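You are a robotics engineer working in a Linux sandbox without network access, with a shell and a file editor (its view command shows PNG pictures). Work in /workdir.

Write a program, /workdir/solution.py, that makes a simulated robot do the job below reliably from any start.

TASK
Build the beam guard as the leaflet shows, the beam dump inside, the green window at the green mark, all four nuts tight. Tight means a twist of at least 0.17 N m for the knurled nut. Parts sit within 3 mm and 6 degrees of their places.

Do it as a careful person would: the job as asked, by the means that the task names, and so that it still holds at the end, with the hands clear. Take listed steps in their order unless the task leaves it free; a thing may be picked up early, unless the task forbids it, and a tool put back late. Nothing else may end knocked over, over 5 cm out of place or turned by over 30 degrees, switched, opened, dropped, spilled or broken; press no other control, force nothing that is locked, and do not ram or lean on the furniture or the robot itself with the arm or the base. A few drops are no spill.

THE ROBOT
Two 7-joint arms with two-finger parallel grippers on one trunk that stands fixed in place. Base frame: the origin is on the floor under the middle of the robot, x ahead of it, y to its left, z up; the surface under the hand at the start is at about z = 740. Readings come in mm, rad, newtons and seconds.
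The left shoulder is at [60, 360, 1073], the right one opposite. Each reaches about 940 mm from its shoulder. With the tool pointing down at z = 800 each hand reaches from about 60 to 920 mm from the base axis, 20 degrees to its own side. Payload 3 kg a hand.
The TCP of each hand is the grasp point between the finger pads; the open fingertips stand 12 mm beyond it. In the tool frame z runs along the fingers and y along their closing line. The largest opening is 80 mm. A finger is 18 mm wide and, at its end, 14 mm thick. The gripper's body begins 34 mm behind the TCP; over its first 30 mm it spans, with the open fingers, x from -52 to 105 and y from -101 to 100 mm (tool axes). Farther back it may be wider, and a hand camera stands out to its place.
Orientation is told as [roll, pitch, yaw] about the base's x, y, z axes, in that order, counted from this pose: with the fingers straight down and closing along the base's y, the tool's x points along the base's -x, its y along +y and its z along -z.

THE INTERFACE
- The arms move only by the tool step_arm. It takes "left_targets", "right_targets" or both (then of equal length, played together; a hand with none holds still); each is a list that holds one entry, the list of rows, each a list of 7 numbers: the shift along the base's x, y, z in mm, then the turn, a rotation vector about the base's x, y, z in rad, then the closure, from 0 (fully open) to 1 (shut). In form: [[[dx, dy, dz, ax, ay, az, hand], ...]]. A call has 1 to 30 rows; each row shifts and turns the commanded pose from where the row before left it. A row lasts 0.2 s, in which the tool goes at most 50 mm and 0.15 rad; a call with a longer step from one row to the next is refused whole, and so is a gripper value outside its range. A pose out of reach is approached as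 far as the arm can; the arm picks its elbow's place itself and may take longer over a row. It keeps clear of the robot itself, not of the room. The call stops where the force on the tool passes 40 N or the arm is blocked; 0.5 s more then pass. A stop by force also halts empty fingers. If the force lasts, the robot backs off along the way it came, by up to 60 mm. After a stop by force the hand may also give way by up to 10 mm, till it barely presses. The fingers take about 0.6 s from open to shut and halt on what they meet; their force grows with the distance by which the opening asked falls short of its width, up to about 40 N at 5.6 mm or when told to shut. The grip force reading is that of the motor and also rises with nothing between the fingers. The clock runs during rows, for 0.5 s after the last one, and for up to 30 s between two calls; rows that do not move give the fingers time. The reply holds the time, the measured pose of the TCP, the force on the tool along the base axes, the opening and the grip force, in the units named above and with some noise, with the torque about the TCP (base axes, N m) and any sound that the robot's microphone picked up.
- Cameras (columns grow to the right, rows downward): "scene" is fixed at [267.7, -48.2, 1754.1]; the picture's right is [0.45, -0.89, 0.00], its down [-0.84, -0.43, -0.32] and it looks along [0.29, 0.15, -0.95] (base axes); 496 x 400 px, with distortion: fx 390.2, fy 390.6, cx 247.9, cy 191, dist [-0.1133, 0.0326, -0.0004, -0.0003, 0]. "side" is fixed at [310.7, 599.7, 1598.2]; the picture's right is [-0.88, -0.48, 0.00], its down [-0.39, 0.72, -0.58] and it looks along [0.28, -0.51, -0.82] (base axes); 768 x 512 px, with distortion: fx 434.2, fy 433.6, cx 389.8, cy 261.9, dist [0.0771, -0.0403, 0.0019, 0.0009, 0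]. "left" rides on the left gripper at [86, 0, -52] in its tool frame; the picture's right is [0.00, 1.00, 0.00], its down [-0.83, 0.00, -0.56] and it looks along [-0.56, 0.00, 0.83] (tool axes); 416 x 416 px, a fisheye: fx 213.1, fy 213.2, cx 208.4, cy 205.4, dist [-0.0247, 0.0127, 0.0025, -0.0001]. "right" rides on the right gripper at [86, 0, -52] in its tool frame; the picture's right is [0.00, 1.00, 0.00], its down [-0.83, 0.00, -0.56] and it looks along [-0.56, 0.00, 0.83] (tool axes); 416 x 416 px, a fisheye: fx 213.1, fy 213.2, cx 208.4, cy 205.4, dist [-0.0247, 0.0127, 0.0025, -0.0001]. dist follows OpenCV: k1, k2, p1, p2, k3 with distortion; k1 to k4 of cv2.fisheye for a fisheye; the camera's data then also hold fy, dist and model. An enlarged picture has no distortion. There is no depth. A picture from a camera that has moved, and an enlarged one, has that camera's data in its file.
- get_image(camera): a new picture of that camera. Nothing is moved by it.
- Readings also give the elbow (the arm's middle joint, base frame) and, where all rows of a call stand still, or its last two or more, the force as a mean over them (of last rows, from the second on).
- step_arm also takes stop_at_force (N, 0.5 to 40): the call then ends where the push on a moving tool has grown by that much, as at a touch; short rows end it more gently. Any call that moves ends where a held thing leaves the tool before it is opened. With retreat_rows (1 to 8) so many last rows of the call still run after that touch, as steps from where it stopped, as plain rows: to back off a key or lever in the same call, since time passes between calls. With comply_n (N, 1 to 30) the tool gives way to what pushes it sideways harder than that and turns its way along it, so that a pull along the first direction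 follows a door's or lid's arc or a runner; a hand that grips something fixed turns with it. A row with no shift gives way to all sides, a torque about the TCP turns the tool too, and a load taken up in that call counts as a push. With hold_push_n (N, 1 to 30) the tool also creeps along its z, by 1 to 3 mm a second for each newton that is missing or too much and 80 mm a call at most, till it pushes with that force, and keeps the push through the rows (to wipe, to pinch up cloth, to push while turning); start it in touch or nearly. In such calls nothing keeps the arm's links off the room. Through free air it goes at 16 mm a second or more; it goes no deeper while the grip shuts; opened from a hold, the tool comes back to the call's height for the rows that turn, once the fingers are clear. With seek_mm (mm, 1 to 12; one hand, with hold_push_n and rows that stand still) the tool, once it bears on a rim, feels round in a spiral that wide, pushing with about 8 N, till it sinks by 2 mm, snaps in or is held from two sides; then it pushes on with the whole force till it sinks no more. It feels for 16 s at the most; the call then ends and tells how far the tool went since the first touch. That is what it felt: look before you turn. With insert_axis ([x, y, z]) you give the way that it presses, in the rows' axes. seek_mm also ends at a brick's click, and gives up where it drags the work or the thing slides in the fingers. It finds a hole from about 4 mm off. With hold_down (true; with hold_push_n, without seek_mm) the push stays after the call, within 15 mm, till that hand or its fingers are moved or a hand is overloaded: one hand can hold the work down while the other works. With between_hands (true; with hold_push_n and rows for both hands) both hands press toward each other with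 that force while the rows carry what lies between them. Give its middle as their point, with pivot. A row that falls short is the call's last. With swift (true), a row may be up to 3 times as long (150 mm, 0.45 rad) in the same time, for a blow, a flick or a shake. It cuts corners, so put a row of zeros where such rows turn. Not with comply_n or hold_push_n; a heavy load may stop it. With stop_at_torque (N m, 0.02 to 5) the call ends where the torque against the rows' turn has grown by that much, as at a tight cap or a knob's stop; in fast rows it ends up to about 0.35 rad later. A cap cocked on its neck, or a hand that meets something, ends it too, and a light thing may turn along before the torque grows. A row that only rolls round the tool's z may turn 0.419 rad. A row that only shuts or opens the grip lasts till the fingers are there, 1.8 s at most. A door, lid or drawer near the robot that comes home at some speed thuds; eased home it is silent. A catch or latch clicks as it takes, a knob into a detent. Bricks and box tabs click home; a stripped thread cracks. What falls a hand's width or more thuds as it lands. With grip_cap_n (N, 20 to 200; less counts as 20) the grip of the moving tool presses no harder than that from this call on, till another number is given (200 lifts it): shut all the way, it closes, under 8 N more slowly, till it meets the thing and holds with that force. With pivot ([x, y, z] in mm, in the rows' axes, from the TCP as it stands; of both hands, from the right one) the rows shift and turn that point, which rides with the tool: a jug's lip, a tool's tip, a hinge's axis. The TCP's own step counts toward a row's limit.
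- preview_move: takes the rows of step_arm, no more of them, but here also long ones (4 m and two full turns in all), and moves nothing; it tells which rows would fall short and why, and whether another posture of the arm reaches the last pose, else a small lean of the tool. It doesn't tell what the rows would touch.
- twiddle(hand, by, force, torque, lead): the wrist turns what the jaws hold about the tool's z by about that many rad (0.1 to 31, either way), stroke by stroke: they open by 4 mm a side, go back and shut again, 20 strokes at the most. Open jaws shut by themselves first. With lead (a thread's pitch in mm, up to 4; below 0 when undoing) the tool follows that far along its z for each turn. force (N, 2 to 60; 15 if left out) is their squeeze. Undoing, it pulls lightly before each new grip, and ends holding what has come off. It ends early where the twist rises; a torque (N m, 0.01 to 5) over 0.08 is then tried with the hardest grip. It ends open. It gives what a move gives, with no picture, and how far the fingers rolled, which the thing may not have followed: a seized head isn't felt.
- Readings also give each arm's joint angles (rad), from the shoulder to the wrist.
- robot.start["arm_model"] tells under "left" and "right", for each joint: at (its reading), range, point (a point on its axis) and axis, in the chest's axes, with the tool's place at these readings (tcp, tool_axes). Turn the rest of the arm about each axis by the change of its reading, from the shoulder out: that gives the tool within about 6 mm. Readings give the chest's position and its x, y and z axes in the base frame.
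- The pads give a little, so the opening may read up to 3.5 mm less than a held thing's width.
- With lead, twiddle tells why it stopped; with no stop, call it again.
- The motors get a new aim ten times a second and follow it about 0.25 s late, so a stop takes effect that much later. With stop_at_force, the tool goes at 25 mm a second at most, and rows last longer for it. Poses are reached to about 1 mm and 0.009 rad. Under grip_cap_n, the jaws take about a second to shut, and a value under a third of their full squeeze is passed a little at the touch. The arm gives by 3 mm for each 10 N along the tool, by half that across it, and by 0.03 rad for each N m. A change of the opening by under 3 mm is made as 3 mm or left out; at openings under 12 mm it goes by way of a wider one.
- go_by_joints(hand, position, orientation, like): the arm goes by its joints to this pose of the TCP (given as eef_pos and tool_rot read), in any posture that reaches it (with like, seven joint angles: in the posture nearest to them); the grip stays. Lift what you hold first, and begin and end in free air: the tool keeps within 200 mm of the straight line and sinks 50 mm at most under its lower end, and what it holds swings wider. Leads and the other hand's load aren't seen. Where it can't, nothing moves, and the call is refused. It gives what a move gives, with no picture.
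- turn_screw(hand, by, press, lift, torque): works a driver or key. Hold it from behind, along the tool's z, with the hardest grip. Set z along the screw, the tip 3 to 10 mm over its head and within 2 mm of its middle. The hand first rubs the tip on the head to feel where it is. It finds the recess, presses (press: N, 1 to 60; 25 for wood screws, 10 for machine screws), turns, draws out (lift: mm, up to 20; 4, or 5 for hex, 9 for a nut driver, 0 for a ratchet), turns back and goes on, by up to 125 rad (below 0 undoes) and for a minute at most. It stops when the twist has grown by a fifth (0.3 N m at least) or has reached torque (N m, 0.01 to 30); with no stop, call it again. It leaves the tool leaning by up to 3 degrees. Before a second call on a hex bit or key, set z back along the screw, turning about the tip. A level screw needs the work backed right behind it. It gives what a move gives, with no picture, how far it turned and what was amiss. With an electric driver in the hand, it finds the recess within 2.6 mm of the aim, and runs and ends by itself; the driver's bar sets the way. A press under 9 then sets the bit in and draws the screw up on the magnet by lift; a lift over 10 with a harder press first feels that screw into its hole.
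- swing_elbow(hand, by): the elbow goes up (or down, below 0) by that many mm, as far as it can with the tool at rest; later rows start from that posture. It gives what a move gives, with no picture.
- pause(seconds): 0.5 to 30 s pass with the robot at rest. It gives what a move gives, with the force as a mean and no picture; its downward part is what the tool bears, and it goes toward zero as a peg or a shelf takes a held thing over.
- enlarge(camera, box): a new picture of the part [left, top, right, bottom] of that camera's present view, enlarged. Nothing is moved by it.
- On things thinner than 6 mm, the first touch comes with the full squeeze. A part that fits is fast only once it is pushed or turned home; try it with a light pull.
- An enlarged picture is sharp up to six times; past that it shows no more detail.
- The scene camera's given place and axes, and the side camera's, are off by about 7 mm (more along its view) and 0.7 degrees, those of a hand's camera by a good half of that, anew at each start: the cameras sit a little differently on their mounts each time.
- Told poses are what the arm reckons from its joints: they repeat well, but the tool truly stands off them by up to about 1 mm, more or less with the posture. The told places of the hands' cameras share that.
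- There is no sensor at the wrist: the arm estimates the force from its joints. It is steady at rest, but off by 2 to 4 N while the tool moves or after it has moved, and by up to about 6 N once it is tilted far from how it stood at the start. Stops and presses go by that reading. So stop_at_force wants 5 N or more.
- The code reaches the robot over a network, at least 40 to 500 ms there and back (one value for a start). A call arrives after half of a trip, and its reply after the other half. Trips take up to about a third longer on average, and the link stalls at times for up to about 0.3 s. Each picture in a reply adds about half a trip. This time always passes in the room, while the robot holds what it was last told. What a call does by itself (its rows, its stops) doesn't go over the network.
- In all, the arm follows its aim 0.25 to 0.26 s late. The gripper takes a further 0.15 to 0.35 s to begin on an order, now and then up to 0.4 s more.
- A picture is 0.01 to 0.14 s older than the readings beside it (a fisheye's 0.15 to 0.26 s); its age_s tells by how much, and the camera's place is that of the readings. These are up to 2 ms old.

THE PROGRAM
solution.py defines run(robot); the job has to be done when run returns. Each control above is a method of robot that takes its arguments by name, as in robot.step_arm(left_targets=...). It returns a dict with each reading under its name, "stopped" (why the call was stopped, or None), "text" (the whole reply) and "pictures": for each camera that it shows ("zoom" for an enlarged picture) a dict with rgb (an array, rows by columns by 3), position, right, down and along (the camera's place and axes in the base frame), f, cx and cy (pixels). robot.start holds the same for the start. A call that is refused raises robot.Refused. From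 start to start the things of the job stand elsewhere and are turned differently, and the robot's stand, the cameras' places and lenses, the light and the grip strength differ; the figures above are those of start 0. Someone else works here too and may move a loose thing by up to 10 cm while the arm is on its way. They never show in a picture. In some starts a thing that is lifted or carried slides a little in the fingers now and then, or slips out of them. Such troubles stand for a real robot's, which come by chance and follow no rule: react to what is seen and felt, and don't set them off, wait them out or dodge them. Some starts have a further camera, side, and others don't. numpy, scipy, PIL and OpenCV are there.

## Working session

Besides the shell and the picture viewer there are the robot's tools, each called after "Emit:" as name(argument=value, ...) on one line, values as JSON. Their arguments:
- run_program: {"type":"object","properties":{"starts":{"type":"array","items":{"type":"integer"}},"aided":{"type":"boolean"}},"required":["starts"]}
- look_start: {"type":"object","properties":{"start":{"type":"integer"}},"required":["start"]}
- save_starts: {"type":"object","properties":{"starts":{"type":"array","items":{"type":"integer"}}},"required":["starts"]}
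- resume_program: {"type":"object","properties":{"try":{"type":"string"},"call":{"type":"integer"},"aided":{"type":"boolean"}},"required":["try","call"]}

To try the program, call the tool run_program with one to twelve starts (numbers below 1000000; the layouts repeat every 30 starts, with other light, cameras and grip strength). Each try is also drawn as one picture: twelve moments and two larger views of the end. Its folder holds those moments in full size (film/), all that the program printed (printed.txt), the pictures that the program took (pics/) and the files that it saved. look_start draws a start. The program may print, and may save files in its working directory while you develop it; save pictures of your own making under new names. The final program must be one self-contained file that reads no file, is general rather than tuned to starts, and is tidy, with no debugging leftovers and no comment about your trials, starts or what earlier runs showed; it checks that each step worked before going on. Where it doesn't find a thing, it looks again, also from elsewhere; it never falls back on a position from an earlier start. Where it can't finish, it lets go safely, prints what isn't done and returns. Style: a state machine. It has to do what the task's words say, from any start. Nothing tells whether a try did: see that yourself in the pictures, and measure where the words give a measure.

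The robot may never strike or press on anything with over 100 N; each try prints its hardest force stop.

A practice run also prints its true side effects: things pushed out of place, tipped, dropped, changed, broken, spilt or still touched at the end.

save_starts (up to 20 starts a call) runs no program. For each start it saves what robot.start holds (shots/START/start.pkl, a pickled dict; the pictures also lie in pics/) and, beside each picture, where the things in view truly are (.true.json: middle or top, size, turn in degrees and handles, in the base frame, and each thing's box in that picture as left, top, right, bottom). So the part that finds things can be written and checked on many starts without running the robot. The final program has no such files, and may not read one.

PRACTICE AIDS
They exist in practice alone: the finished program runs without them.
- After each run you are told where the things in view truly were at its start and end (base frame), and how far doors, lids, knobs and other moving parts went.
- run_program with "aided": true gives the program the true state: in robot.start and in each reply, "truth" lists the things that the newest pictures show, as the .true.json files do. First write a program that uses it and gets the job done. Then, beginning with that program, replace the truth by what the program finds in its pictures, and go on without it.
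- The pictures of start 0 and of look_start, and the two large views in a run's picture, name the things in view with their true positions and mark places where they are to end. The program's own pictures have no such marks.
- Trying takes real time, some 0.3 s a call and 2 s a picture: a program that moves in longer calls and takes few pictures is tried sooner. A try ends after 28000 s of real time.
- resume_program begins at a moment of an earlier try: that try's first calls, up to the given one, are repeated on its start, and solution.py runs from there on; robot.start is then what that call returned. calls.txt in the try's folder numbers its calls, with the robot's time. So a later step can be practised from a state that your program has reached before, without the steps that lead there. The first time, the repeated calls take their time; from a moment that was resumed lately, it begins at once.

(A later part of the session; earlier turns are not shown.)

```bash
cd /workdir && cat src/a_geometry.py src/c_kit.py
```

```text
"""Builds the beam guard: dump, posts, panels, window, roof, nuts.

Lengths are in mm, angles in rad. Poses are 4 x 4 matrices with z up: a part's origin is the middle of its top, a hand's
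is its TCP, with the fingers closing along y and the camera on the -x side.
"""
from dataclasses import dataclass
from enum import Enum, auto
from functools import cache
from itertools import groupby, product
from typing import Callable

import cv2
import numpy as np
from numpy.linalg import inv, norm
from scipy import fft, ndimage
from scipy.spatial.transform import Rotation

TABLE = 740.0
QUARTER = np.pi / 2


# ---------------------------------------------------------------- geometry

def frame(x=0.0, y=0.0, z=0.0, yaw=0.0, pitch=0.0, roll=0.0):
    pose = np.eye(4)
    pose[:3, :3] = Rotation.from_euler("xyz", [roll, pitch, yaw]).as_matrix()
    pose[:3, 3] = x, y, z
    return pose


def twist(step):
    pose = frame(*step[:3])
    pose[:3, :3] = Rotation.from_rotvec(step[3:]).as_matrix()
    return pose


def untwist(pose):
    return np.r_[pose[:3, 3], Rotation.from_matrix(pose[:3, :3]).as_rotvec()]


def apply(pose, points):
    return np.asarray(points, float) @ pose[:3, :3].T + pose[:3, 3]


def raised(pose, dz):
    return frame(z=dz) @ pose


def at_height(pose, z):
    return raised(pose, z - pose[2, 3])


def backed(hand, distance):
    """The hand drawn back as steeply as is possible with a part between its fingers."""
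    return frame(*distance * unit((0, 0, 1) - hand[2, 1] * hand[:3, 1])) @ hand


def yaw_of(pose):
    return np.arctan2(pose[1, 0] - pose[0, 1], pose[0, 0] + pose[1, 1])


def tilt_of(pose):
    return np.arccos(np.clip(pose[2, 2], -1, 1))


def angle_between(a, b):
    return np.arccos(np.clip(((a[..., :3, :3] * b[..., :3, :3]).sum((-1, -2)) - 1) / 2, -1, 1))


def apart(a, b):
    return norm(a[:2, 3] - b[:2, 3])


def wrap(angle, period=2 * np.pi):
    return (angle + period / 2) % period - period / 2


def unit(v):
    return v / np.maximum(norm(v, axis=-1, keepdims=True), 1e-9)


def corners(half):
    return np.array(list(product((-1, 1), repeat=3))) * np.asarray(half, float)


@dataclass
class Solid:
    """A box whose edges along z are rounded."""
    pose: np.ndarray
    half: tuple
    radius: float = 0.0

    def moved(self, pose):
        return Solid(pose @ self.pose, self.half, self.radius)

    def distance(self, points):
        out = np.abs((points - self.pose[:3, 3]) @ self.pose[:3, :3]) - self.half
        aside = norm(np.maximum(out[..., :2] + self.radius, 0), axis=-1) - self.radius
        return np.where(out[..., 2] > 0, np.hypot(np.maximum(aside, 0), out[..., 2]), aside)

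    def hides(self, points, eye):
        origin = (eye - self.pose[:3, 3]) @ self.pose[:3, :3]
        ray = (points - eye) @ self.pose[:3, :3]
        ray[np.abs(ray) < 1e-9] = 1e-9
        half = np.array(self.half) - 0.15 * self.radius * np.array([1, 1, 0])
        a, b = (-half - origin) / ray, (half - origin) / ray
        enter, leave = np.minimum(a, b).max(1), np.maximum(a, b).min(1)
        return (enter < leave) & (leave > 0) & (enter < 1 - 4 / norm(ray, axis=1))

    def skin(self, pitch=8.0):
        axes = [np.linspace(-h, h, int(2 * h / pitch) + 2) for h in self.half]
        points = np.stack(np.meshgrid(*axes), -1).reshape(-1, 3)
        points = points[(np.abs(points) >= np.array(self.half) - 1e-6).any(1)]
        core = np.clip(points[:, :2], self.radius - np.array(self.half[:2]), np.array(self.half[:2]) - self.radius)
        out = points[:, :2] - core
        points[:, :2] = core + unit(out) * np.minimum(norm(out, axis=1, keepdims=True), self.radius)
        return apply(self.pose, points)


def upright(x, y, low, high, hx, hy, radius=0.0):
    return Solid(frame(x, y, (low + high) / 2), (hx, hy, (high - low) / 2), radius)


# ---------------------------------------------------------------- the kit

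PLATE_TOP = TABLE + 14
RODS = [(62, 62), (-62, 62), (-62, -62), (62, -62)]
ROD_TOP, ROOF_TOP = 125.0, 136.0
SLOT = [(3.1, 15), (3.1, 11.8), (7.05, 11.8), (7.05, 9.95), (3.4, 5.9), (-3.4, 5.9), (-7.05, 9.95), (-7.05, 11.8),
        (-3.1, 11.8), (-3.1, 15), (-12, 15), (-14.1, 14.1), (-15, 12)]
QUARTERS = [frame(yaw=k * QUARTER) for k in range(4)]
PROFILE = np.vstack([polygon([apply(turn, [x, y, 0])[:2] for turn in QUARTERS for x, y in SLOT], 0, ANY, 2),
                     circle(0, 0, 0, 3.4, DARK, 12)])
MARK = polygon(rectangle(0, -76, 40, 6), 0, GREEN)


def rod_shape(eye):
    rim, face = circle(0, 0, ROD_TOP - 0.5, 2.6, ANY, 16), circle(0, 0, ROD_TOP, 2.1, ANY, 12)
    return np.vstack([flanks(0, 0, 30, ROD_TOP - 18, 3, eye, ANY, 8),
                      flanks(0, 0, ROD_TOP - 14, ROD_TOP - 1.5, 3, eye, ANY, 1.5),
                      rim[rim[:, :2] @ eye[:2] < 0], face[face[:, :2] @ eye[:2] > 0]])


def base_shape(eye):
    return np.vstack([block((88, 88, 7), 0, eye, DARK, 6), MARK,
                      *(moved(frame(x, y), rod_shape(eye - (x, y, 0))) for x, y in RODS)])


def dump_shape(eye):
    edges = [drum(20, -36, 0, eye, RED)]
    if eye[2] > 0:
        edges.append(circle(0, 0, 0, 13, DARK, 24))
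    return np.vstack(edges)


def post_shape(eye):
    end_shows = abs(eye[2] + 55) > 55 + 0.2 * norm(eye[:2])
    edges = [moved(frame(z=0 if eye[2] > 0 else -110), PROFILE) if end_shows else np.empty((0, 9))]
    for turn in QUARTERS:
        ahead, aside, _ = eye @ turn[:3, :3]
        if ahead > 15 + 0.2 * abs(eye[2]):
            face = [line([15, y, -108], [15, y, -2], ANY, 8) for y in (-3.1, 3.1)]
            face += [line([15, 4 * s, z], [15, 12 * s, z], ANY, 1.5) for s in (-1, 1) for z in (0, -110)
                     if (eye[2] - z) * (z + 55) < 11 * norm(eye[:2])]
            edges.append(moved(turn, np.vstack(face)))
        if (ahead > 15) != (aside > 15):
            rounding = flanks(12, 12, -108, -2, 3, np.array([ahead, aside]), ANY, 6)
            edges.append(moved(turn, rounding[rounding[:, :2].sum(1) > 24]))
    return np.vstack(edges)


def roof_shape(eye):
    return np.vstack([block((79, 79, 2.5), -26, eye, YELLOW, 6), drum(25, -26, 0, eye, BLUE),
                      *(circle(x, y, -26, 4, ANY, 8) for x, y in RODS)])


def roofed_shape(eye):
    return np.vstack([base_shape(eye), moved(frame(z=ROOF_TOP), roof_shape(eye - (0, 0, ROOF_TOP)))])


def nut_shape(eye):
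    knurl, collar = drum(12.1, -10, 0, eye, DARK, 60), drum(7, -14, -10, eye, ANY, 30)
    if eye[2] < -14:
        rim = circle(0, 0, -14, 7, ANY, 30)
        collar = np.vstack([collar, rim[rim[:, :2] @ eye[:2] > 49]])
    hidden = upright(0, 0, -10, 0, 12, 12, 12).hides(collar[:, :3], eye)
    edges = [knurl, collar[~hidden & ((collar[:, 2] < -11) | (eye[2] < -14))]]
    if abs(eye[2] + 7) > 7:
        edges.append(circle(0, 0, 0 if eye[2] > 0 else -14, 3.25, ANY, 12))
    return np.vstack(edges)


def leaflet_shape(eye):
    face = [(-96.5, -210, 0), (0, -210, 265), (0, 210, 265), (-96.5, 210, 0)]
    return np.vstack([line(face[i - 1], face[i], ANY, 10) for i in range(4)])


@dataclass(eq=False)
class Kind:
    name: str
    shape: Callable          # its edge model, given the eye's place
    outline: np.ndarray      # a flat edge model to scan for
    cell: float              # the grid of that scan
    solids: list
    top: float               # the height of its origin while it waits to be used
    period: float            # the turn after which it is the same again; 0 if it is round
    width: float = 0.0       # between the fingers
    play: float = 0.0        # left between it and each open finger
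    depth: float = 0.0       # of the TCP under its top
    sure: float = 0.4        # the support from which it counts as seen from afar
    paint: np.ndarray = None  # a tone that it must show
    patch: np.ndarray = None  # points that have its colour
    two_ended: bool = False  # is the same upside down
    corner: float = 0.0      # how far from its middle the fingers may hold it
    rights: float = 0.0      # the tilt from which it falls back on its foot
    rack: tuple = ()         # what hides its foot while it waits

    @property
    def opening(self):
        return self.width + 2 * self.play

    @property
    def middle(self):
        return self.solids[0].pose[:3, 3]

    def overturned(self):
        return frame(*2 * self.middle, pitch=np.pi)

    def turns(self):
        """The ways in which the part is the same again."""
        turns = [frame(yaw=yaw) for yaw in np.arange(0, 6.28, self.period or np.pi / 12)]
        return np.array(turns + [self.overturned() @ turn for turn in turns if self.two_ended])

    def grips(self, leans, tipped):
        """Poses of the hand on the part. A leaning hand holds it toward its corner, and a lying post anywhere along it."""
        lying = tipped and self is POST
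        return [frame(0 if lying else self.corner * np.sin(lean), 0, -self.depth - deeper - 6, pitch=lean) @ frame(z=6)
                for lean in leans for deeper in ((0, 20, 41, 62) if lying and 0.8 < abs(lean) < 2.3 else (0,))]

    def like(self, pose, other):
        """The same part, with its pose told so that it is turned about as the other pose is."""
        poses = pose @ self.turns()
        pose = poses[np.argmin(angle_between(poses, other))]
        return pose if self.period else pose @ frame(yaw=yaw_of(inv(pose) @ other))

    def uprightest(self, pose):
        """The part told as upright as its looks allow. A pane is too nearly square to tell its sides apart."""
        turns = [frame(*self.middle, pitch=pitch) @ frame(*-self.middle) for pitch in ((0, QUARTER) if self.rack else (0,))]
        return min((self.like(pose @ turn, np.eye(4)) for turn in turns), key=tilt_of)


def pane_kind(name, tone):
    outline = np.vstack([line([-53, y, 0], [53, y, 0], ANY) for y in (-2.5, 2.5)])
    return Kind(name, lambda eye: block((53, 2.3, 52), 0, eye, tone, 4, creases=True), outline, 1.5,
                [upright(0, 0, -104, 0, 53, 2.5)], TABLE + 110, np.pi, width=5, play=6.5, depth=6, sure=0.28, paint=tone,
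                patch=line([-50, 0, -1], [50, 0, -1], ANY)[:, :3], two_ended=True, corner=41,
                rack=(upright(0, 0, -110, -84, 70, 30),))


BASE = Kind("base", base_shape, np.vstack([polygon(rectangle(0, 0, 88, 88), 0, DARK, 6), MARK]), 3.5,
            [upright(0, 0, -14, 0, 88, 88), *(upright(x, y, 0, ROD_TOP, 3, 3, 3) for x, y in RODS)], PLATE_TOP, 2 * np.pi)
DUMP = Kind("beam dump", dump_shape, np.vstack([circle(0, 0, 0, 20, RED), circle(0, 0, 0, 13, DARK, 18)]), 2,
            [upright(0, 0, -36, 0, 20, 20, 20)], TABLE + 36, 0,
            width=40, play=9, depth=12, paint=RED, patch=circle(0, 0, 0, 16, ANY)[:, :3], rights=0.5)
POST = Kind("post", post_shape, PROFILE, 1.25, [upright(0, 0, -110, 0, 15, 15, 3)], TABLE + 110, QUARTER,
            width=30, play=10, depth=8, two_ended=True, corner=8)
PANEL, WINDOW = pane_kind("blue panel", BLUE), pane_kind("green window", GREEN)
ROOF = Kind("roof", roof_shape, polygon(rectangle(0, 0, 79, 79), -26, YELLOW, 6), 3,
            [upright(0, 0, -31, -26, 79, 79), upright(0, 0, -26, 0, 25, 25, 25)], TABLE + 31, QUARTER,
            width=50, play=10, depth=10, sure=0.36, paint=YELLOW)
NUT = Kind("nut", nut_shape, circle(0, 0, -3, 12.5, DARK), 2,
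           [upright(0, 0, -10, 0, 12.5, 12.5, 12.5), upright(0, 0, -14, -10, 7, 7, 7)], TABLE + 14, 0,
           width=24, play=7.5, depth=-0.5, sure=0.34, patch=circle(0, 0, -5, 7, ANY)[:, :3], rights=0.8)
LEAFLET = Kind("leaflet", leaflet_shape,
               np.vstack([line([-96.5, 210, 0], [-96.5, -210, 0], BLUE, 8),
                          *(line([-96.5, y - 25, 0], [-96.5, y + 25, 0], BLUE, 4) for y in (-240, 240))]), 5,
               [Solid(frame(-48.2, 0, 132.5, pitch=0.349) @ frame(75), (75, 210, 141))], TABLE, 2 * np.pi)
PARTS = (POST, PANEL, WINDOW, ROOF, DUMP, NUT)


@dataclass(eq=False)
class Seat:
    """A part's place on the base."""
    kind: Kind
    pose: np.ndarray
    entry: float             # how far the part slides down from where it begins to engage
    thread: float = 0.0      # how far it is then screwed on


STEPS = [[Seat(DUMP, frame(z=30), 6)],
         [Seat(POST, frame(x, y, 105), 130) for x, y in RODS],
         [Seat(PANEL, turn @ frame(0, -62, 104), 105) for turn in QUARTERS[1:]],
         [Seat(WINDOW, frame(0, -62, 104), 105)],
         [Seat(ROOF, frame(z=ROOF_TOP), 20)],
         [Seat(NUT, frame(x, y, 124), 9, 6) for x, y in RODS]]
SEATS = [seat for step in STEPS for seat in step]


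@dataclass(eq=False)
class Thing:
    kind: Kind
    pose: np.ndarray
    shifted: bool = False    # has been stood on a free spot
    examined: bool = False   # has been looked at from all sides

    @property
    def middle(self):
        return apply(self.pose, self.kind.middle)

    @property
    def tipped(self):
        return tilt_of(self.pose) > 0.3

    def solids(self):
        return [solid.moved(self.pose) for solid in self.kind.solids]

    def skin(self):
        return np.vstack([solid.skin() for solid in self.solids()])

    def corners(self):
        return np.vstack([apply(solid.pose, corners(solid.half)) for solid in self.solids()])
```

```bash
cd /workdir && cat src/d_arm.py src/f_plan.py
```

```text
# ---------------------------------------------------------------- the arms

class Setback(Exception):
    """A step did not work out."""


HAND = [upright(0, 0, 34, 100, 31, 101, 10), upright(41, 0, 34, 85, 11, 22), upright(-70, 0, 34, 80, 35, 18),
        upright(0, 0, 100, 135, 45, 90, 45), upright(0, 0, 135, 260, 52, 52, 52)]
HAND_SKIN = np.vstack([solid.skin() for solid in HAND])


def fingers(gap):
    return [finger for s in (-1, 1) for finger in (upright(0, s * (gap / 2 + 7), -12, 8, 9, 7),
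                                                   upright(0, s * (gap / 2 + 15), 8, 34, 10, 11))]


@cache
def hand_skin(gap):
    return np.vstack([HAND_SKIN, *(finger.skin(5) for finger in fingers(gap))])


class Arm:
    def __init__(self, robot, side):
        model = robot.start["arm_model"][side]
        self.robot, self.side, self.lens = robot, side, robot.start["pictures"][side]
        self.shoulder = np.add(robot.start["chest position"], model["point"][0])
        self.roll_middle = np.mean(model["range"][6]) * np.sign(model["axis"][6][2])
        self.roll_limit = np.ptp(model["range"][6]) / 2 - 0.3
        self.outward, self.home = np.sign(self.shoulder[1]), list(robot.start[side + "_joint angles"])
        self.mount, self.calibrated, self.closure = MOUNT, False, 0.0
        self.load = None     # the held thing, with its pose in the hand
        self.read(robot.start)
        self.aim = self.pose

    def read(self, reply):
        self.pose = frame(*reply[self.side + "_eef_pos"], *reply[self.side + "_tool_rot"][::-1])
        self.gap, self.squeeze = reply[self.side + "_finger_gap"], reply[self.side + "_grasp_force"]
        self.wound = abs(reply[self.side + "_joint angles"][0]) > 1.6

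    def middle_yaw(self, pose):
        """The yaw of the hand at this place with the last joint in the middle of its range."""
        x, y, _ = apply(pose, [0, 0, 207]) - self.shoulder
        return np.arctan2(y, x) + self.roll_middle

    def roll(self, pose):
        return wrap(yaw_of(pose) - self.middle_yaw(pose))

    def span_slack(self, pose):
        """By how much the wrist lies within the arm's reach, as far as the elbow and the wrist's bend allow."""
        wrist = (apply(pose, [0, 0, 207]) - self.shoulder) @ pose[:3, :3]
        span = np.hypot(norm(wrist[:2]) - 88, wrist[2])
        forearm = np.arccos(np.clip((span ** 2 + 393 ** 2 - 327 ** 2) / (2 * 393 * span), -1, 1)) + 0.21
        bend = np.arctan2(norm(wrist[:2]) - 88, -wrist[2]) - forearm
        return min(706 - span, span - 235, 400 * (bend + 0.3))

    def wrist_joint(self, pose):
        wrist = apply(pose, [0, 0, 207])
        return wrist + 88 * unit(pose[:3, :2] @ ((self.shoulder - wrist) @ pose[:3, :2]))

    def slack(self, pose):
        return min(self.span_slack(pose), 200 * (self.roll_limit - abs(self.roll(pose))))

    def within_reach(self, pose):
        for _ in range(40):
            if self.span_slack(pose) < 0:
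                out = pose[:2, 3] - self.shoulder[:2]
                pose = frame(*unit(out) * 5 * np.sign(550 - norm(out))) @ pose
        return pose

    def path(self, start, goal, step, turn):
        """Poses along the straight way, which turns the way round that the last joint allows."""
        yaws = [self.middle_yaw(pose) + self.roll(pose) for pose in (start, goal)]
        leans = [untwist(frame(yaw=-yaw) @ pose)[3:] for yaw, pose in zip(yaws, (start, goal))]
        shift, angle = goal[:3, 3] - start[:3, 3], np.hypot(yaws[1] - yaws[0], norm(leans[1] - leans[0]))
        n = int(max(1, np.ceil(norm(shift) / step), np.ceil(angle / turn)))
        return [frame(*(start[:3, 3] + t * shift), (1 - t) * yaws[0] + t * yaws[1])
                @ twist(np.r_[0, 0, 0, (1 - t) * leans[0] + t * leans[1]]) for t in np.linspace(0, 1, n + 1)]

    def move(self, goal, step=40.0, turn=0.14, rest=0, leeway=0.0, **stops):
        """Goes straight to the goal, or as near as the leeway asks. Tells whether one of the given stops ended the move."""
        poses = self.path(self.aim, goal, step, turn)
        rows = [[*(b - a)[:3, 3].tolist(), *untwist(b @ inv(a))[3:].tolist(), self.closure] for a, b in zip(poses, poses[1:])]
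        rows += [[0] * 6 + [self.closure]] * rest
        for first in range(0, len(rows), 30):
            reply = self.robot.step_arm(**{self.side + "_targets": [rows[first:first + 30]]}, **stops)
            self.read(reply)
            short = any("out of reach" in key for key in reply)
            if self.load and not self.holds(self.load.kind):
                self.aim = self.pose
                raise Setback(f"the {self.load.kind.name} has slipped out")
            if reply["stopped"] or short:
                break
        else:
            error = untwist(inv(goal) @ self.pose)
            self.aim = goal @ twist(0.2 * error) if norm(error[:3]) < 3 else self.pose
            return False
        self.aim = self.pose
        if not reply["stopped"] and norm((goal - self.pose)[:3, 3]) < leeway:
            return False
        if short or "asked" not in reply["stopped"]:
            raise Setback(f"the {self.side} arm was held up ({reply['stopped'] or 'out of reach'})")
        if "stop_at_force" in stops:
            way = unit((goal - poses[0])[:3, 3])
            self.aim = frame(*way * (way @ (self.pose - goal)[:3, 3])) @ goal
        return True

    def feel(self, goal, force, step=3.0):
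        """Goes gently to the goal, and tells how far short of it it met something. A touch counts when it repeats."""
        back, touch = unit((self.aim - goal)[:3, 3]), np.inf
        while self.move(goal, step, stop_at_force=force):
            short = back @ (self.pose - goal)[:3, 3]
            if short > touch - 1.5 or short < 1.5:
                return short
            touch = short
            self.move(frame(*back * (short + 3)) @ goal)
        return 0.0

    def settle(self, goal):
        for _ in range(3):
            self.move(goal, step=12, rest=2)
            if apart(self.pose, goal) < 0.4:
                break
            self.aim = self.aim @ twist(0.6 * untwist(inv(self.aim) @ self.pose))

    def unwind(self):
        """Takes up the posture of the start again, with the elbow up, and leaves the hand where it is."""
        self.read(self.robot.go_by_joints(hand=self.side, position=self.pose[:3, 3].tolist(),
                                          orientation=[0, 0, float(yaw_of(self.pose))], like=self.home))
        self.aim = self.pose

    def open_to(self, gap):
        self.closure, self.load = float(np.clip(1 - gap / 80, 0, 1)), None
        self.move(self.aim, rest=1)

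    def holds(self, kind):
        return -3.5 < self.gap - kind.width < 2

    def solids(self, load=True):
        """What hides things from the hand's camera."""
        own = [HAND[0], *fingers(self.gap), *(self.load.solids() if load and self.load else [])]
        return [solid.moved(self.pose) for solid in own]

    def skin(self):
        return np.vstack([hand_skin(round(self.gap)), *([self.load.skin()] if self.load else [])])

    def window(self, low, high):
        """An enlarged picture between two directions of view, given as tangents."""
        rays = np.stack(np.meshgrid(*np.linspace(low, high, 5).T), -1)
        radius = np.maximum(norm(rays, axis=-1, keepdims=True), 1e-9)
        angle = np.arctan(radius)
        at = rays / radius * angle * np.polyval([*self.lens["dist"][::-1], 1], angle ** 2) * self.lens["f"]
        at += (self.lens["cx"], self.lens["cy"])
        box = np.clip([at[:, 0, 0].max(), at[0, :, 1].max(), at[:, -1, 0].min(), at[-1, :, 1].min()], 0, len(self.lens["rgb"]))
        picture = self.robot.enlarge(camera=self.side, box=[round(edge) for edge in box])["pictures"]["zoom"]
        hand = self.pose.copy()
        axes = np.column_stack([picture[name] for name in ("right", "down", "along")])
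        hand[:3, :3] = Rotation.from_matrix(axes @ MOUNT[:3, :3].T).as_matrix()
        log = np.log(picture["rgb"].astype(np.float32) + 12)
        view = View(log, picture["f"], (picture["cx"], picture["cy"]), hand, self.mount)
        view.screen = self.solids()
        return view

    def look(self, points, margin):
        """An enlarged picture that shows the points and so many mm round them."""
        seen = apply(inv(self.pose @ self.mount), points)
        depth = np.maximum(seen[:, 2:], 20)
        low, high = ((seen[:, :2] - margin) / depth).min(0), ((seen[:, :2] + margin) / depth).max(0)
        return self.window(np.clip(low, -1.3, 0.7), np.clip(high, -0.9, (1.3, 0.95)))

    def overview(self):
        return stitch([self.window((x, y), (x + 1, y + 1)) for x in (-0.95, -0.05) for y in (-1.2, -0.6)], self.mount)


# ---------------------------------------------------------------- what to move next, and how

CLEARANCES = (3.5, 0.7)     # wanted round the hand, and enough at a pinch
LEANS = [side * lean for lean in (0.2, 0.45, 0.7, 0.85, 1.0, 1.15, 1.3, 1.5, 1.8, 2.05, 2.25, 2.45, 2.6, 2.8, 3.1)
         for side in (1, -1)]
SPAN = 56                   # the opening with which both fingertips rest on a lying post
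FINISHED = {seat: seat.pose for seat in SEATS}


@dataclass
class Errand:
    """One arm takes one thing from its origin to a target, which is a seat or a free spot on the bench."""
    thing: Thing
    arm: Arm
    grip: np.ndarray
    origin: np.ndarray
    target: np.ndarray
    strain: float
    seat: Seat = None
    place: np.ndarray = None  # the target as a pose on the base
    dragged: bool = False


def clearance(points, solids):
    """The least distance between the points and the solids, up to 30."""
    low, high, least = points.min(0), points.max(0), 30
    for solid in solids:
        middle, extent = solid.pose[:3, 3], np.abs(solid.pose[:3, :3]) @ solid.half + least
        if (low < middle + extent).all() and (middle - extent < high).all():
            least = solid.distance(points[points[:, 2] < middle[2] + extent[2]]).min(initial=least)
    return least


def sunk(hand, gap, floor=TABLE):
    """By how much the fingers are too low over a floor, or the rest of the hand over the bench."""
    heights = hand_skin(gap) @ hand[2, :3] + hand[2, 3]
    return max(floor + 1.5 - heights.min(), TABLE + 11 - heights[:len(HAND_SKIN)].min(), 0)


def easiest(errands):
    possible = [errand for errand in errands if errand and errand.strain < np.inf]
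    return min(possible, key=lambda errand: errand.strain, default=None)


class Planner:
    def __init__(self, bench, arms):
        self.bench, self.arms = bench, arms
        self.failed = []     # poses of a hand that are better not tried again
        self.margin = CLEARANCES[0]

    def strain(self, arm, hand, gap, rise, solids):
        """How awkward a pose of the hand is; infinite if it is out of reach or too close to something."""
        slack = min(arm.slack(hand), arm.slack(backed(hand, rise))) if tilt_of(hand) < 1.15 else -1
        if slack < 0 or sunk(hand, gap) > 0.5:
            return np.inf
        skin = apply(hand, hand_skin(gap))
        free, height = clearance(skin, solids), skin[:, 2] - TABLE
        if free >= self.margin and abs(hand[2, 1]) > 0.1:
            free = min(free, *(clearance(apply(backed(hand, way), hand_skin(gap)), solids) for way in (20, 45)))
        if tilt_of(hand) > 0.5:
            free = min(free, *((solid.distance(arm.wrist_joint(hand)) - 66) / 4 for solid in solids))
        if free < self.margin:
            return np.inf
        clutter = sum(np.mean(self.bench.room_at(skin[height < limit]) == 0) for limit in (20, 75) if height.min() < limit)
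        failures = sum(apart(hand, other) < 30 and angle_between(hand, other) < 0.4 for other in self.failed)
        return 40 / (min(slack, 150) + 10) + 20 / free + 4 * tilt_of(hand) + 2 * hand[2, 0] + 3 * clutter + 3 * failures

    def errand(self, thing, targets, leans, seat=None, hover=0):
        """The easiest way to bring the thing to one of the targets, or to at most hover over it, if there is one."""
        kind, options, solids = thing.kind, [], self.bench.solids([thing])
        gap, origins = kind.opening, thing.pose @ kind.turns()
        rise, foot = seat.entry + 10 if seat else 40, thing.skin()[:, 2].min()
        floor = foot + 3 if foot > TABLE + 6 else TABLE
        for arm, grip in product(self.arms, kind.grips(leans, thing.tipped)):
            if clearance(apply(grip, hand_skin(gap)), kind.solids) < 1:
                continue
            hands = [raised(hand, min(sunk(hand, gap, floor), 7 if kind is NUT else 3)) for hand in origins @ grip]
            taking = [self.strain(arm, hand, gap, 45, solids) + 8 * abs(hand[2, 1]) for hand in hands]
            i = np.argmin(taking)
            if taking[i] < np.inf:
                grip = inv(origins[i]) @ hands[i]
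                lifts = [hover if seat else min(sunk(pose @ grip, gap), hover) for pose in targets]
                placing = [self.strain(arm, raised(pose @ grip, lift), gap, rise, solids) + 6 * tilt_of(pose) + 0.2 * lift
                           for pose, lift in zip(targets, lifts)]
                j = np.argmin(placing)
                target, strain = raised(targets[j], lifts[j]), taking[i] + placing[j]
                options.append(Errand(thing, arm, grip, origins[i], target, strain, seat, inv(self.bench.base) @ target))
        return easiest(options)

    def fitting(self, things, seats, leans=(0,), slide=0.0):
        """An errand that fills one of the seats. The part is let go with that share of its way in left to slide."""
        return easiest(self.errand(thing, self.bench.base @ raised(seat.pose, seat.thread) @ thing.kind.turns(), leans, seat,
                                   slide * seat.entry) for thing, seat in product(things, seats))

    def free_spots(self, thing, radius):
        """Bare places clear of the finished guard: the roomiest ones between the arms, and the nearest ones."""
        bench = self.bench
        spots = level_grid((330, -450, 820, 450), TABLE, 10).reshape(-1, 3)
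        spots = spots[bench.room_at(spots) > radius + 20]
        solids = bench.solids([thing], bench.guard(fitted=FINISHED))
        low, high = (np.min([solid.distance(spots + (0, 0, z)) for solid in solids], 0) for z in (5, 115))
        slack = np.array([230 - np.abs(norm(spots[:, :2] - arm.shoulder[:2], axis=1) - 530) for arm in self.arms])
        room, way = np.minimum(low, 60) + np.minimum(high, 120), norm((spots - thing.middle)[:, :2], axis=1)
        found = []
        for score, reach, count in ((room - 0.05 * way, slack.min(0), 3), (room - way, slack.max(0), 1)):
            good = [i for i in np.argsort(-score) if low[i] > radius + 25 and way[i] > 40 and reach[i] > 0][:200]
            found.append([pose for pose, _ in distinct([(frame(*spots[i]), score[i]) for i in good], 60)[:count]])
        return found

    def resting(self, thing, tips, hover):
        """An errand that takes the thing to a free spot and lets it go there, tipped either way by one of these angles."""
        kind = thing.kind
        rests = [Thing(kind, frame(yaw=yaw, pitch=tip) @ frame(*-kind.middle))
                 for yaw in np.arange(12) * np.pi / 6 for tip in np.unique(np.outer(tips, (1, -1)))]
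        poses = [raised(rest.pose, 3 - rest.skin()[:, 2].min()) for rest in rests]
        for spots in filter(None, self.free_spots(thing, np.abs(rests[0].skin()[:, :2]).max())):
            targets = [spot @ pose for spot in spots for pose in poses]
            if errand := self.errand(thing, targets, (0,), None, hover) or self.errand(thing, targets, LEANS, None, hover):
                return errand
        return None

    def shifting(self, things):
        """An errand that takes one of the things to a free spot: stood up if that can be done, else turned half of the way,
        else as it lies. A round part may be let go tipped, as it rights itself."""
        for thing in things:
            kind, overturned = thing.kind, tilt_of(thing.pose) > 2.3
            if kind.rack or (thing.shifted and not thing.tipped):
                continue
            ways = [(np.linspace(0, kind.rights, 4), 6 * kind.rights) if thing.tipped else ((0,), 0)]
            if overturned:
                ways.append(((1.3, QUARTER, 1.8), 32))
            if thing.tipped and not thing.shifted:
                ways.append(((np.pi if overturned else QUARTER,), 0))
            for tips, hover in ways:
                if errand := self.resting(thing, tips, hover):
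                    return errand
        return None

    def awkward_nuts(self):
        """The loose nuts that could not be taken straight from above once the guard stands."""
        def strain(nut):
            return min(self.strain(arm, raised(nut.pose @ turn, 2.5), NUT.opening + 6, 40, solids)
                       for arm, turn in product(self.arms, NUT.turns()))

        bench = self.bench
        solids = bench.solids(bench.loose, bench.guard(fitted=FINISHED))
        return [thing for thing in bench.loose if thing.kind is NUT and (thing.tipped or strain(thing) == np.inf)]

    def blockers(self, things):
        """The taller loose things round these, the nearest first."""
        near = [(norm(other.middle - thing.middle), other) for thing in things for other in self.bench.loose
                if other.corners()[:, 2].max() > thing.corners()[:, 2].max() + 20]
        return [other for distance, other in sorted(near, key=lambda pair: pair[0]) if distance < 135]

    def next_errand(self, seats):
        """Clears awkward nuts and fallen parts while that is easy, fills one of the seats, or else makes room for that."""
        things = [thing for thing in self.bench.loose if thing.kind is seats[0].kind]
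        fallen = [thing for thing in things if thing.tipped]
        for self.margin in CLEARANCES:
            errand = (self.shifting(self.awkward_nuts()) or self.fitting(fallen, seats) or self.shifting(fallen)
                      or easiest(self.dragging(thing) for thing in fallen if thing.kind is POST)
                      or self.fitting(things, seats) or self.fitting(things, seats, LEANS[:2]) or self.shifting(things)
                      or self.shifting(self.blockers(things)) or self.fitting(things, seats, LEANS)
                      or self.fitting(things, seats, LEANS, 0.2))
            if errand:
                break
        self.margin = CLEARANCES[0]
        return errand

    def dragging(self, post):
        """For a lying post that cannot be taken: an errand that slides and turns it under the fingertips to where it can."""
        def taking(spot):
            return min(self.strain(arm, spot @ take, POST.opening + 8, 45, solids) for arm, take in product(self.arms, takes))

        def pushing(arm, push, way):
            return max(self.strain(arm, spot @ push, SPAN, 45, solids) for spot in way)

        start = frame(*post.middle[:2], TABLE, np.arctan2(-post.pose[0, 2], post.pose[1, 2]))
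        skin, solids, options = apply(inv(start), post.skin()) + (0, 0, 3), self.bench.solids([post]), []
        top, leans = skin[np.abs(skin[:, 1]) < 46, 2].max() - 3, (0, 0.3, -0.3)
        takes = [frame(0, y, 21, yaw, lean) for y, yaw, lean in product((0, 35, -35), (QUARTER, -QUARTER), leans)]
        pushes = [frame(0, 0, top + 9 * abs(lean), yaw, lean) @ frame(z=12) for yaw, lean in product((0, np.pi), leans)]
        pushes = [(arm, push) for arm, push in product(self.arms, pushes) if pushing(arm, push, [start]) < np.inf]
        if not pushes or taking(start) < np.inf:
            return None
        moves = np.array(list(product(range(-180, 181, 15), range(-180, 181, 15), np.linspace(-1.6, 1.6, 11))))
        for effort, x, y, yaw in sorted(zip(norm(moves * (1, 1, 60), axis=1), *moves.T)):
            if len(options) >= 16:
                break
            shares = np.linspace(1, 0, int(effort / 15) + 1, endpoint=False)
            way = [frame(t * x, t * y) @ start @ frame(yaw=t * yaw) for t in shares]
            if all(clearance(apply(spot, skin), solids) > 1 for spot in way) and taking(way[0]) < np.inf:
                swept = np.vstack([apply(spot, skin) for spot in way])
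                clutter = np.sum((self.bench.room_at(swept) == 0) & (post.solids()[0].distance(swept) > 15)) / len(skin)
                strain, target = taking(way[0]) + effort / 50 + 8 * clutter, way[0] @ inv(start) @ post.pose
                options += [Errand(post, arm, inv(post.pose) @ start @ push, post.pose, target, strain + more, dragged=True)
                            for arm, push in pushes if (more := pushing(arm, push, way)) < np.inf]
        return easiest(options)

    def sweep(self, arm, nut, solids):
        """The poses of the hand along the widest arc through which it can turn a nut on its rod."""
        hand = raised(frame(*nut[:3, 3]), 2)
        poses = [hand @ frame(yaw=arm.middle_yaw(hand) + roll) for roll in np.linspace(1, -1, 21) * (arm.roll_limit - 0.05)]
        arcs = groupby(poses, lambda pose: self.strain(arm, pose, NUT.opening, 40, solids) < np.inf)
        return max([list(arc) for free, arc in arcs if free], key=len, default=[])

    def pull_needed(self):
        """How far the base has to come nearer for the arms to reach its farthest rod."""
        hands = [frame(*apply(self.bench.base, [x, y, 245])) for x, y in RODS]
        slack = min(max(arm.slack(hand @ frame(yaw=arm.middle_yaw(hand))) for arm in self.arms) for hand in hands)
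        return min(22 - slack, 43) if slack < 8 else 0

    def in_front_of_base(self, distance):
        solids = Thing(BASE, frame(-distance) @ self.bench.base).solids()
        return [thing for thing in self.bench.loose if clearance(thing.skin(), solids) < 8]
```

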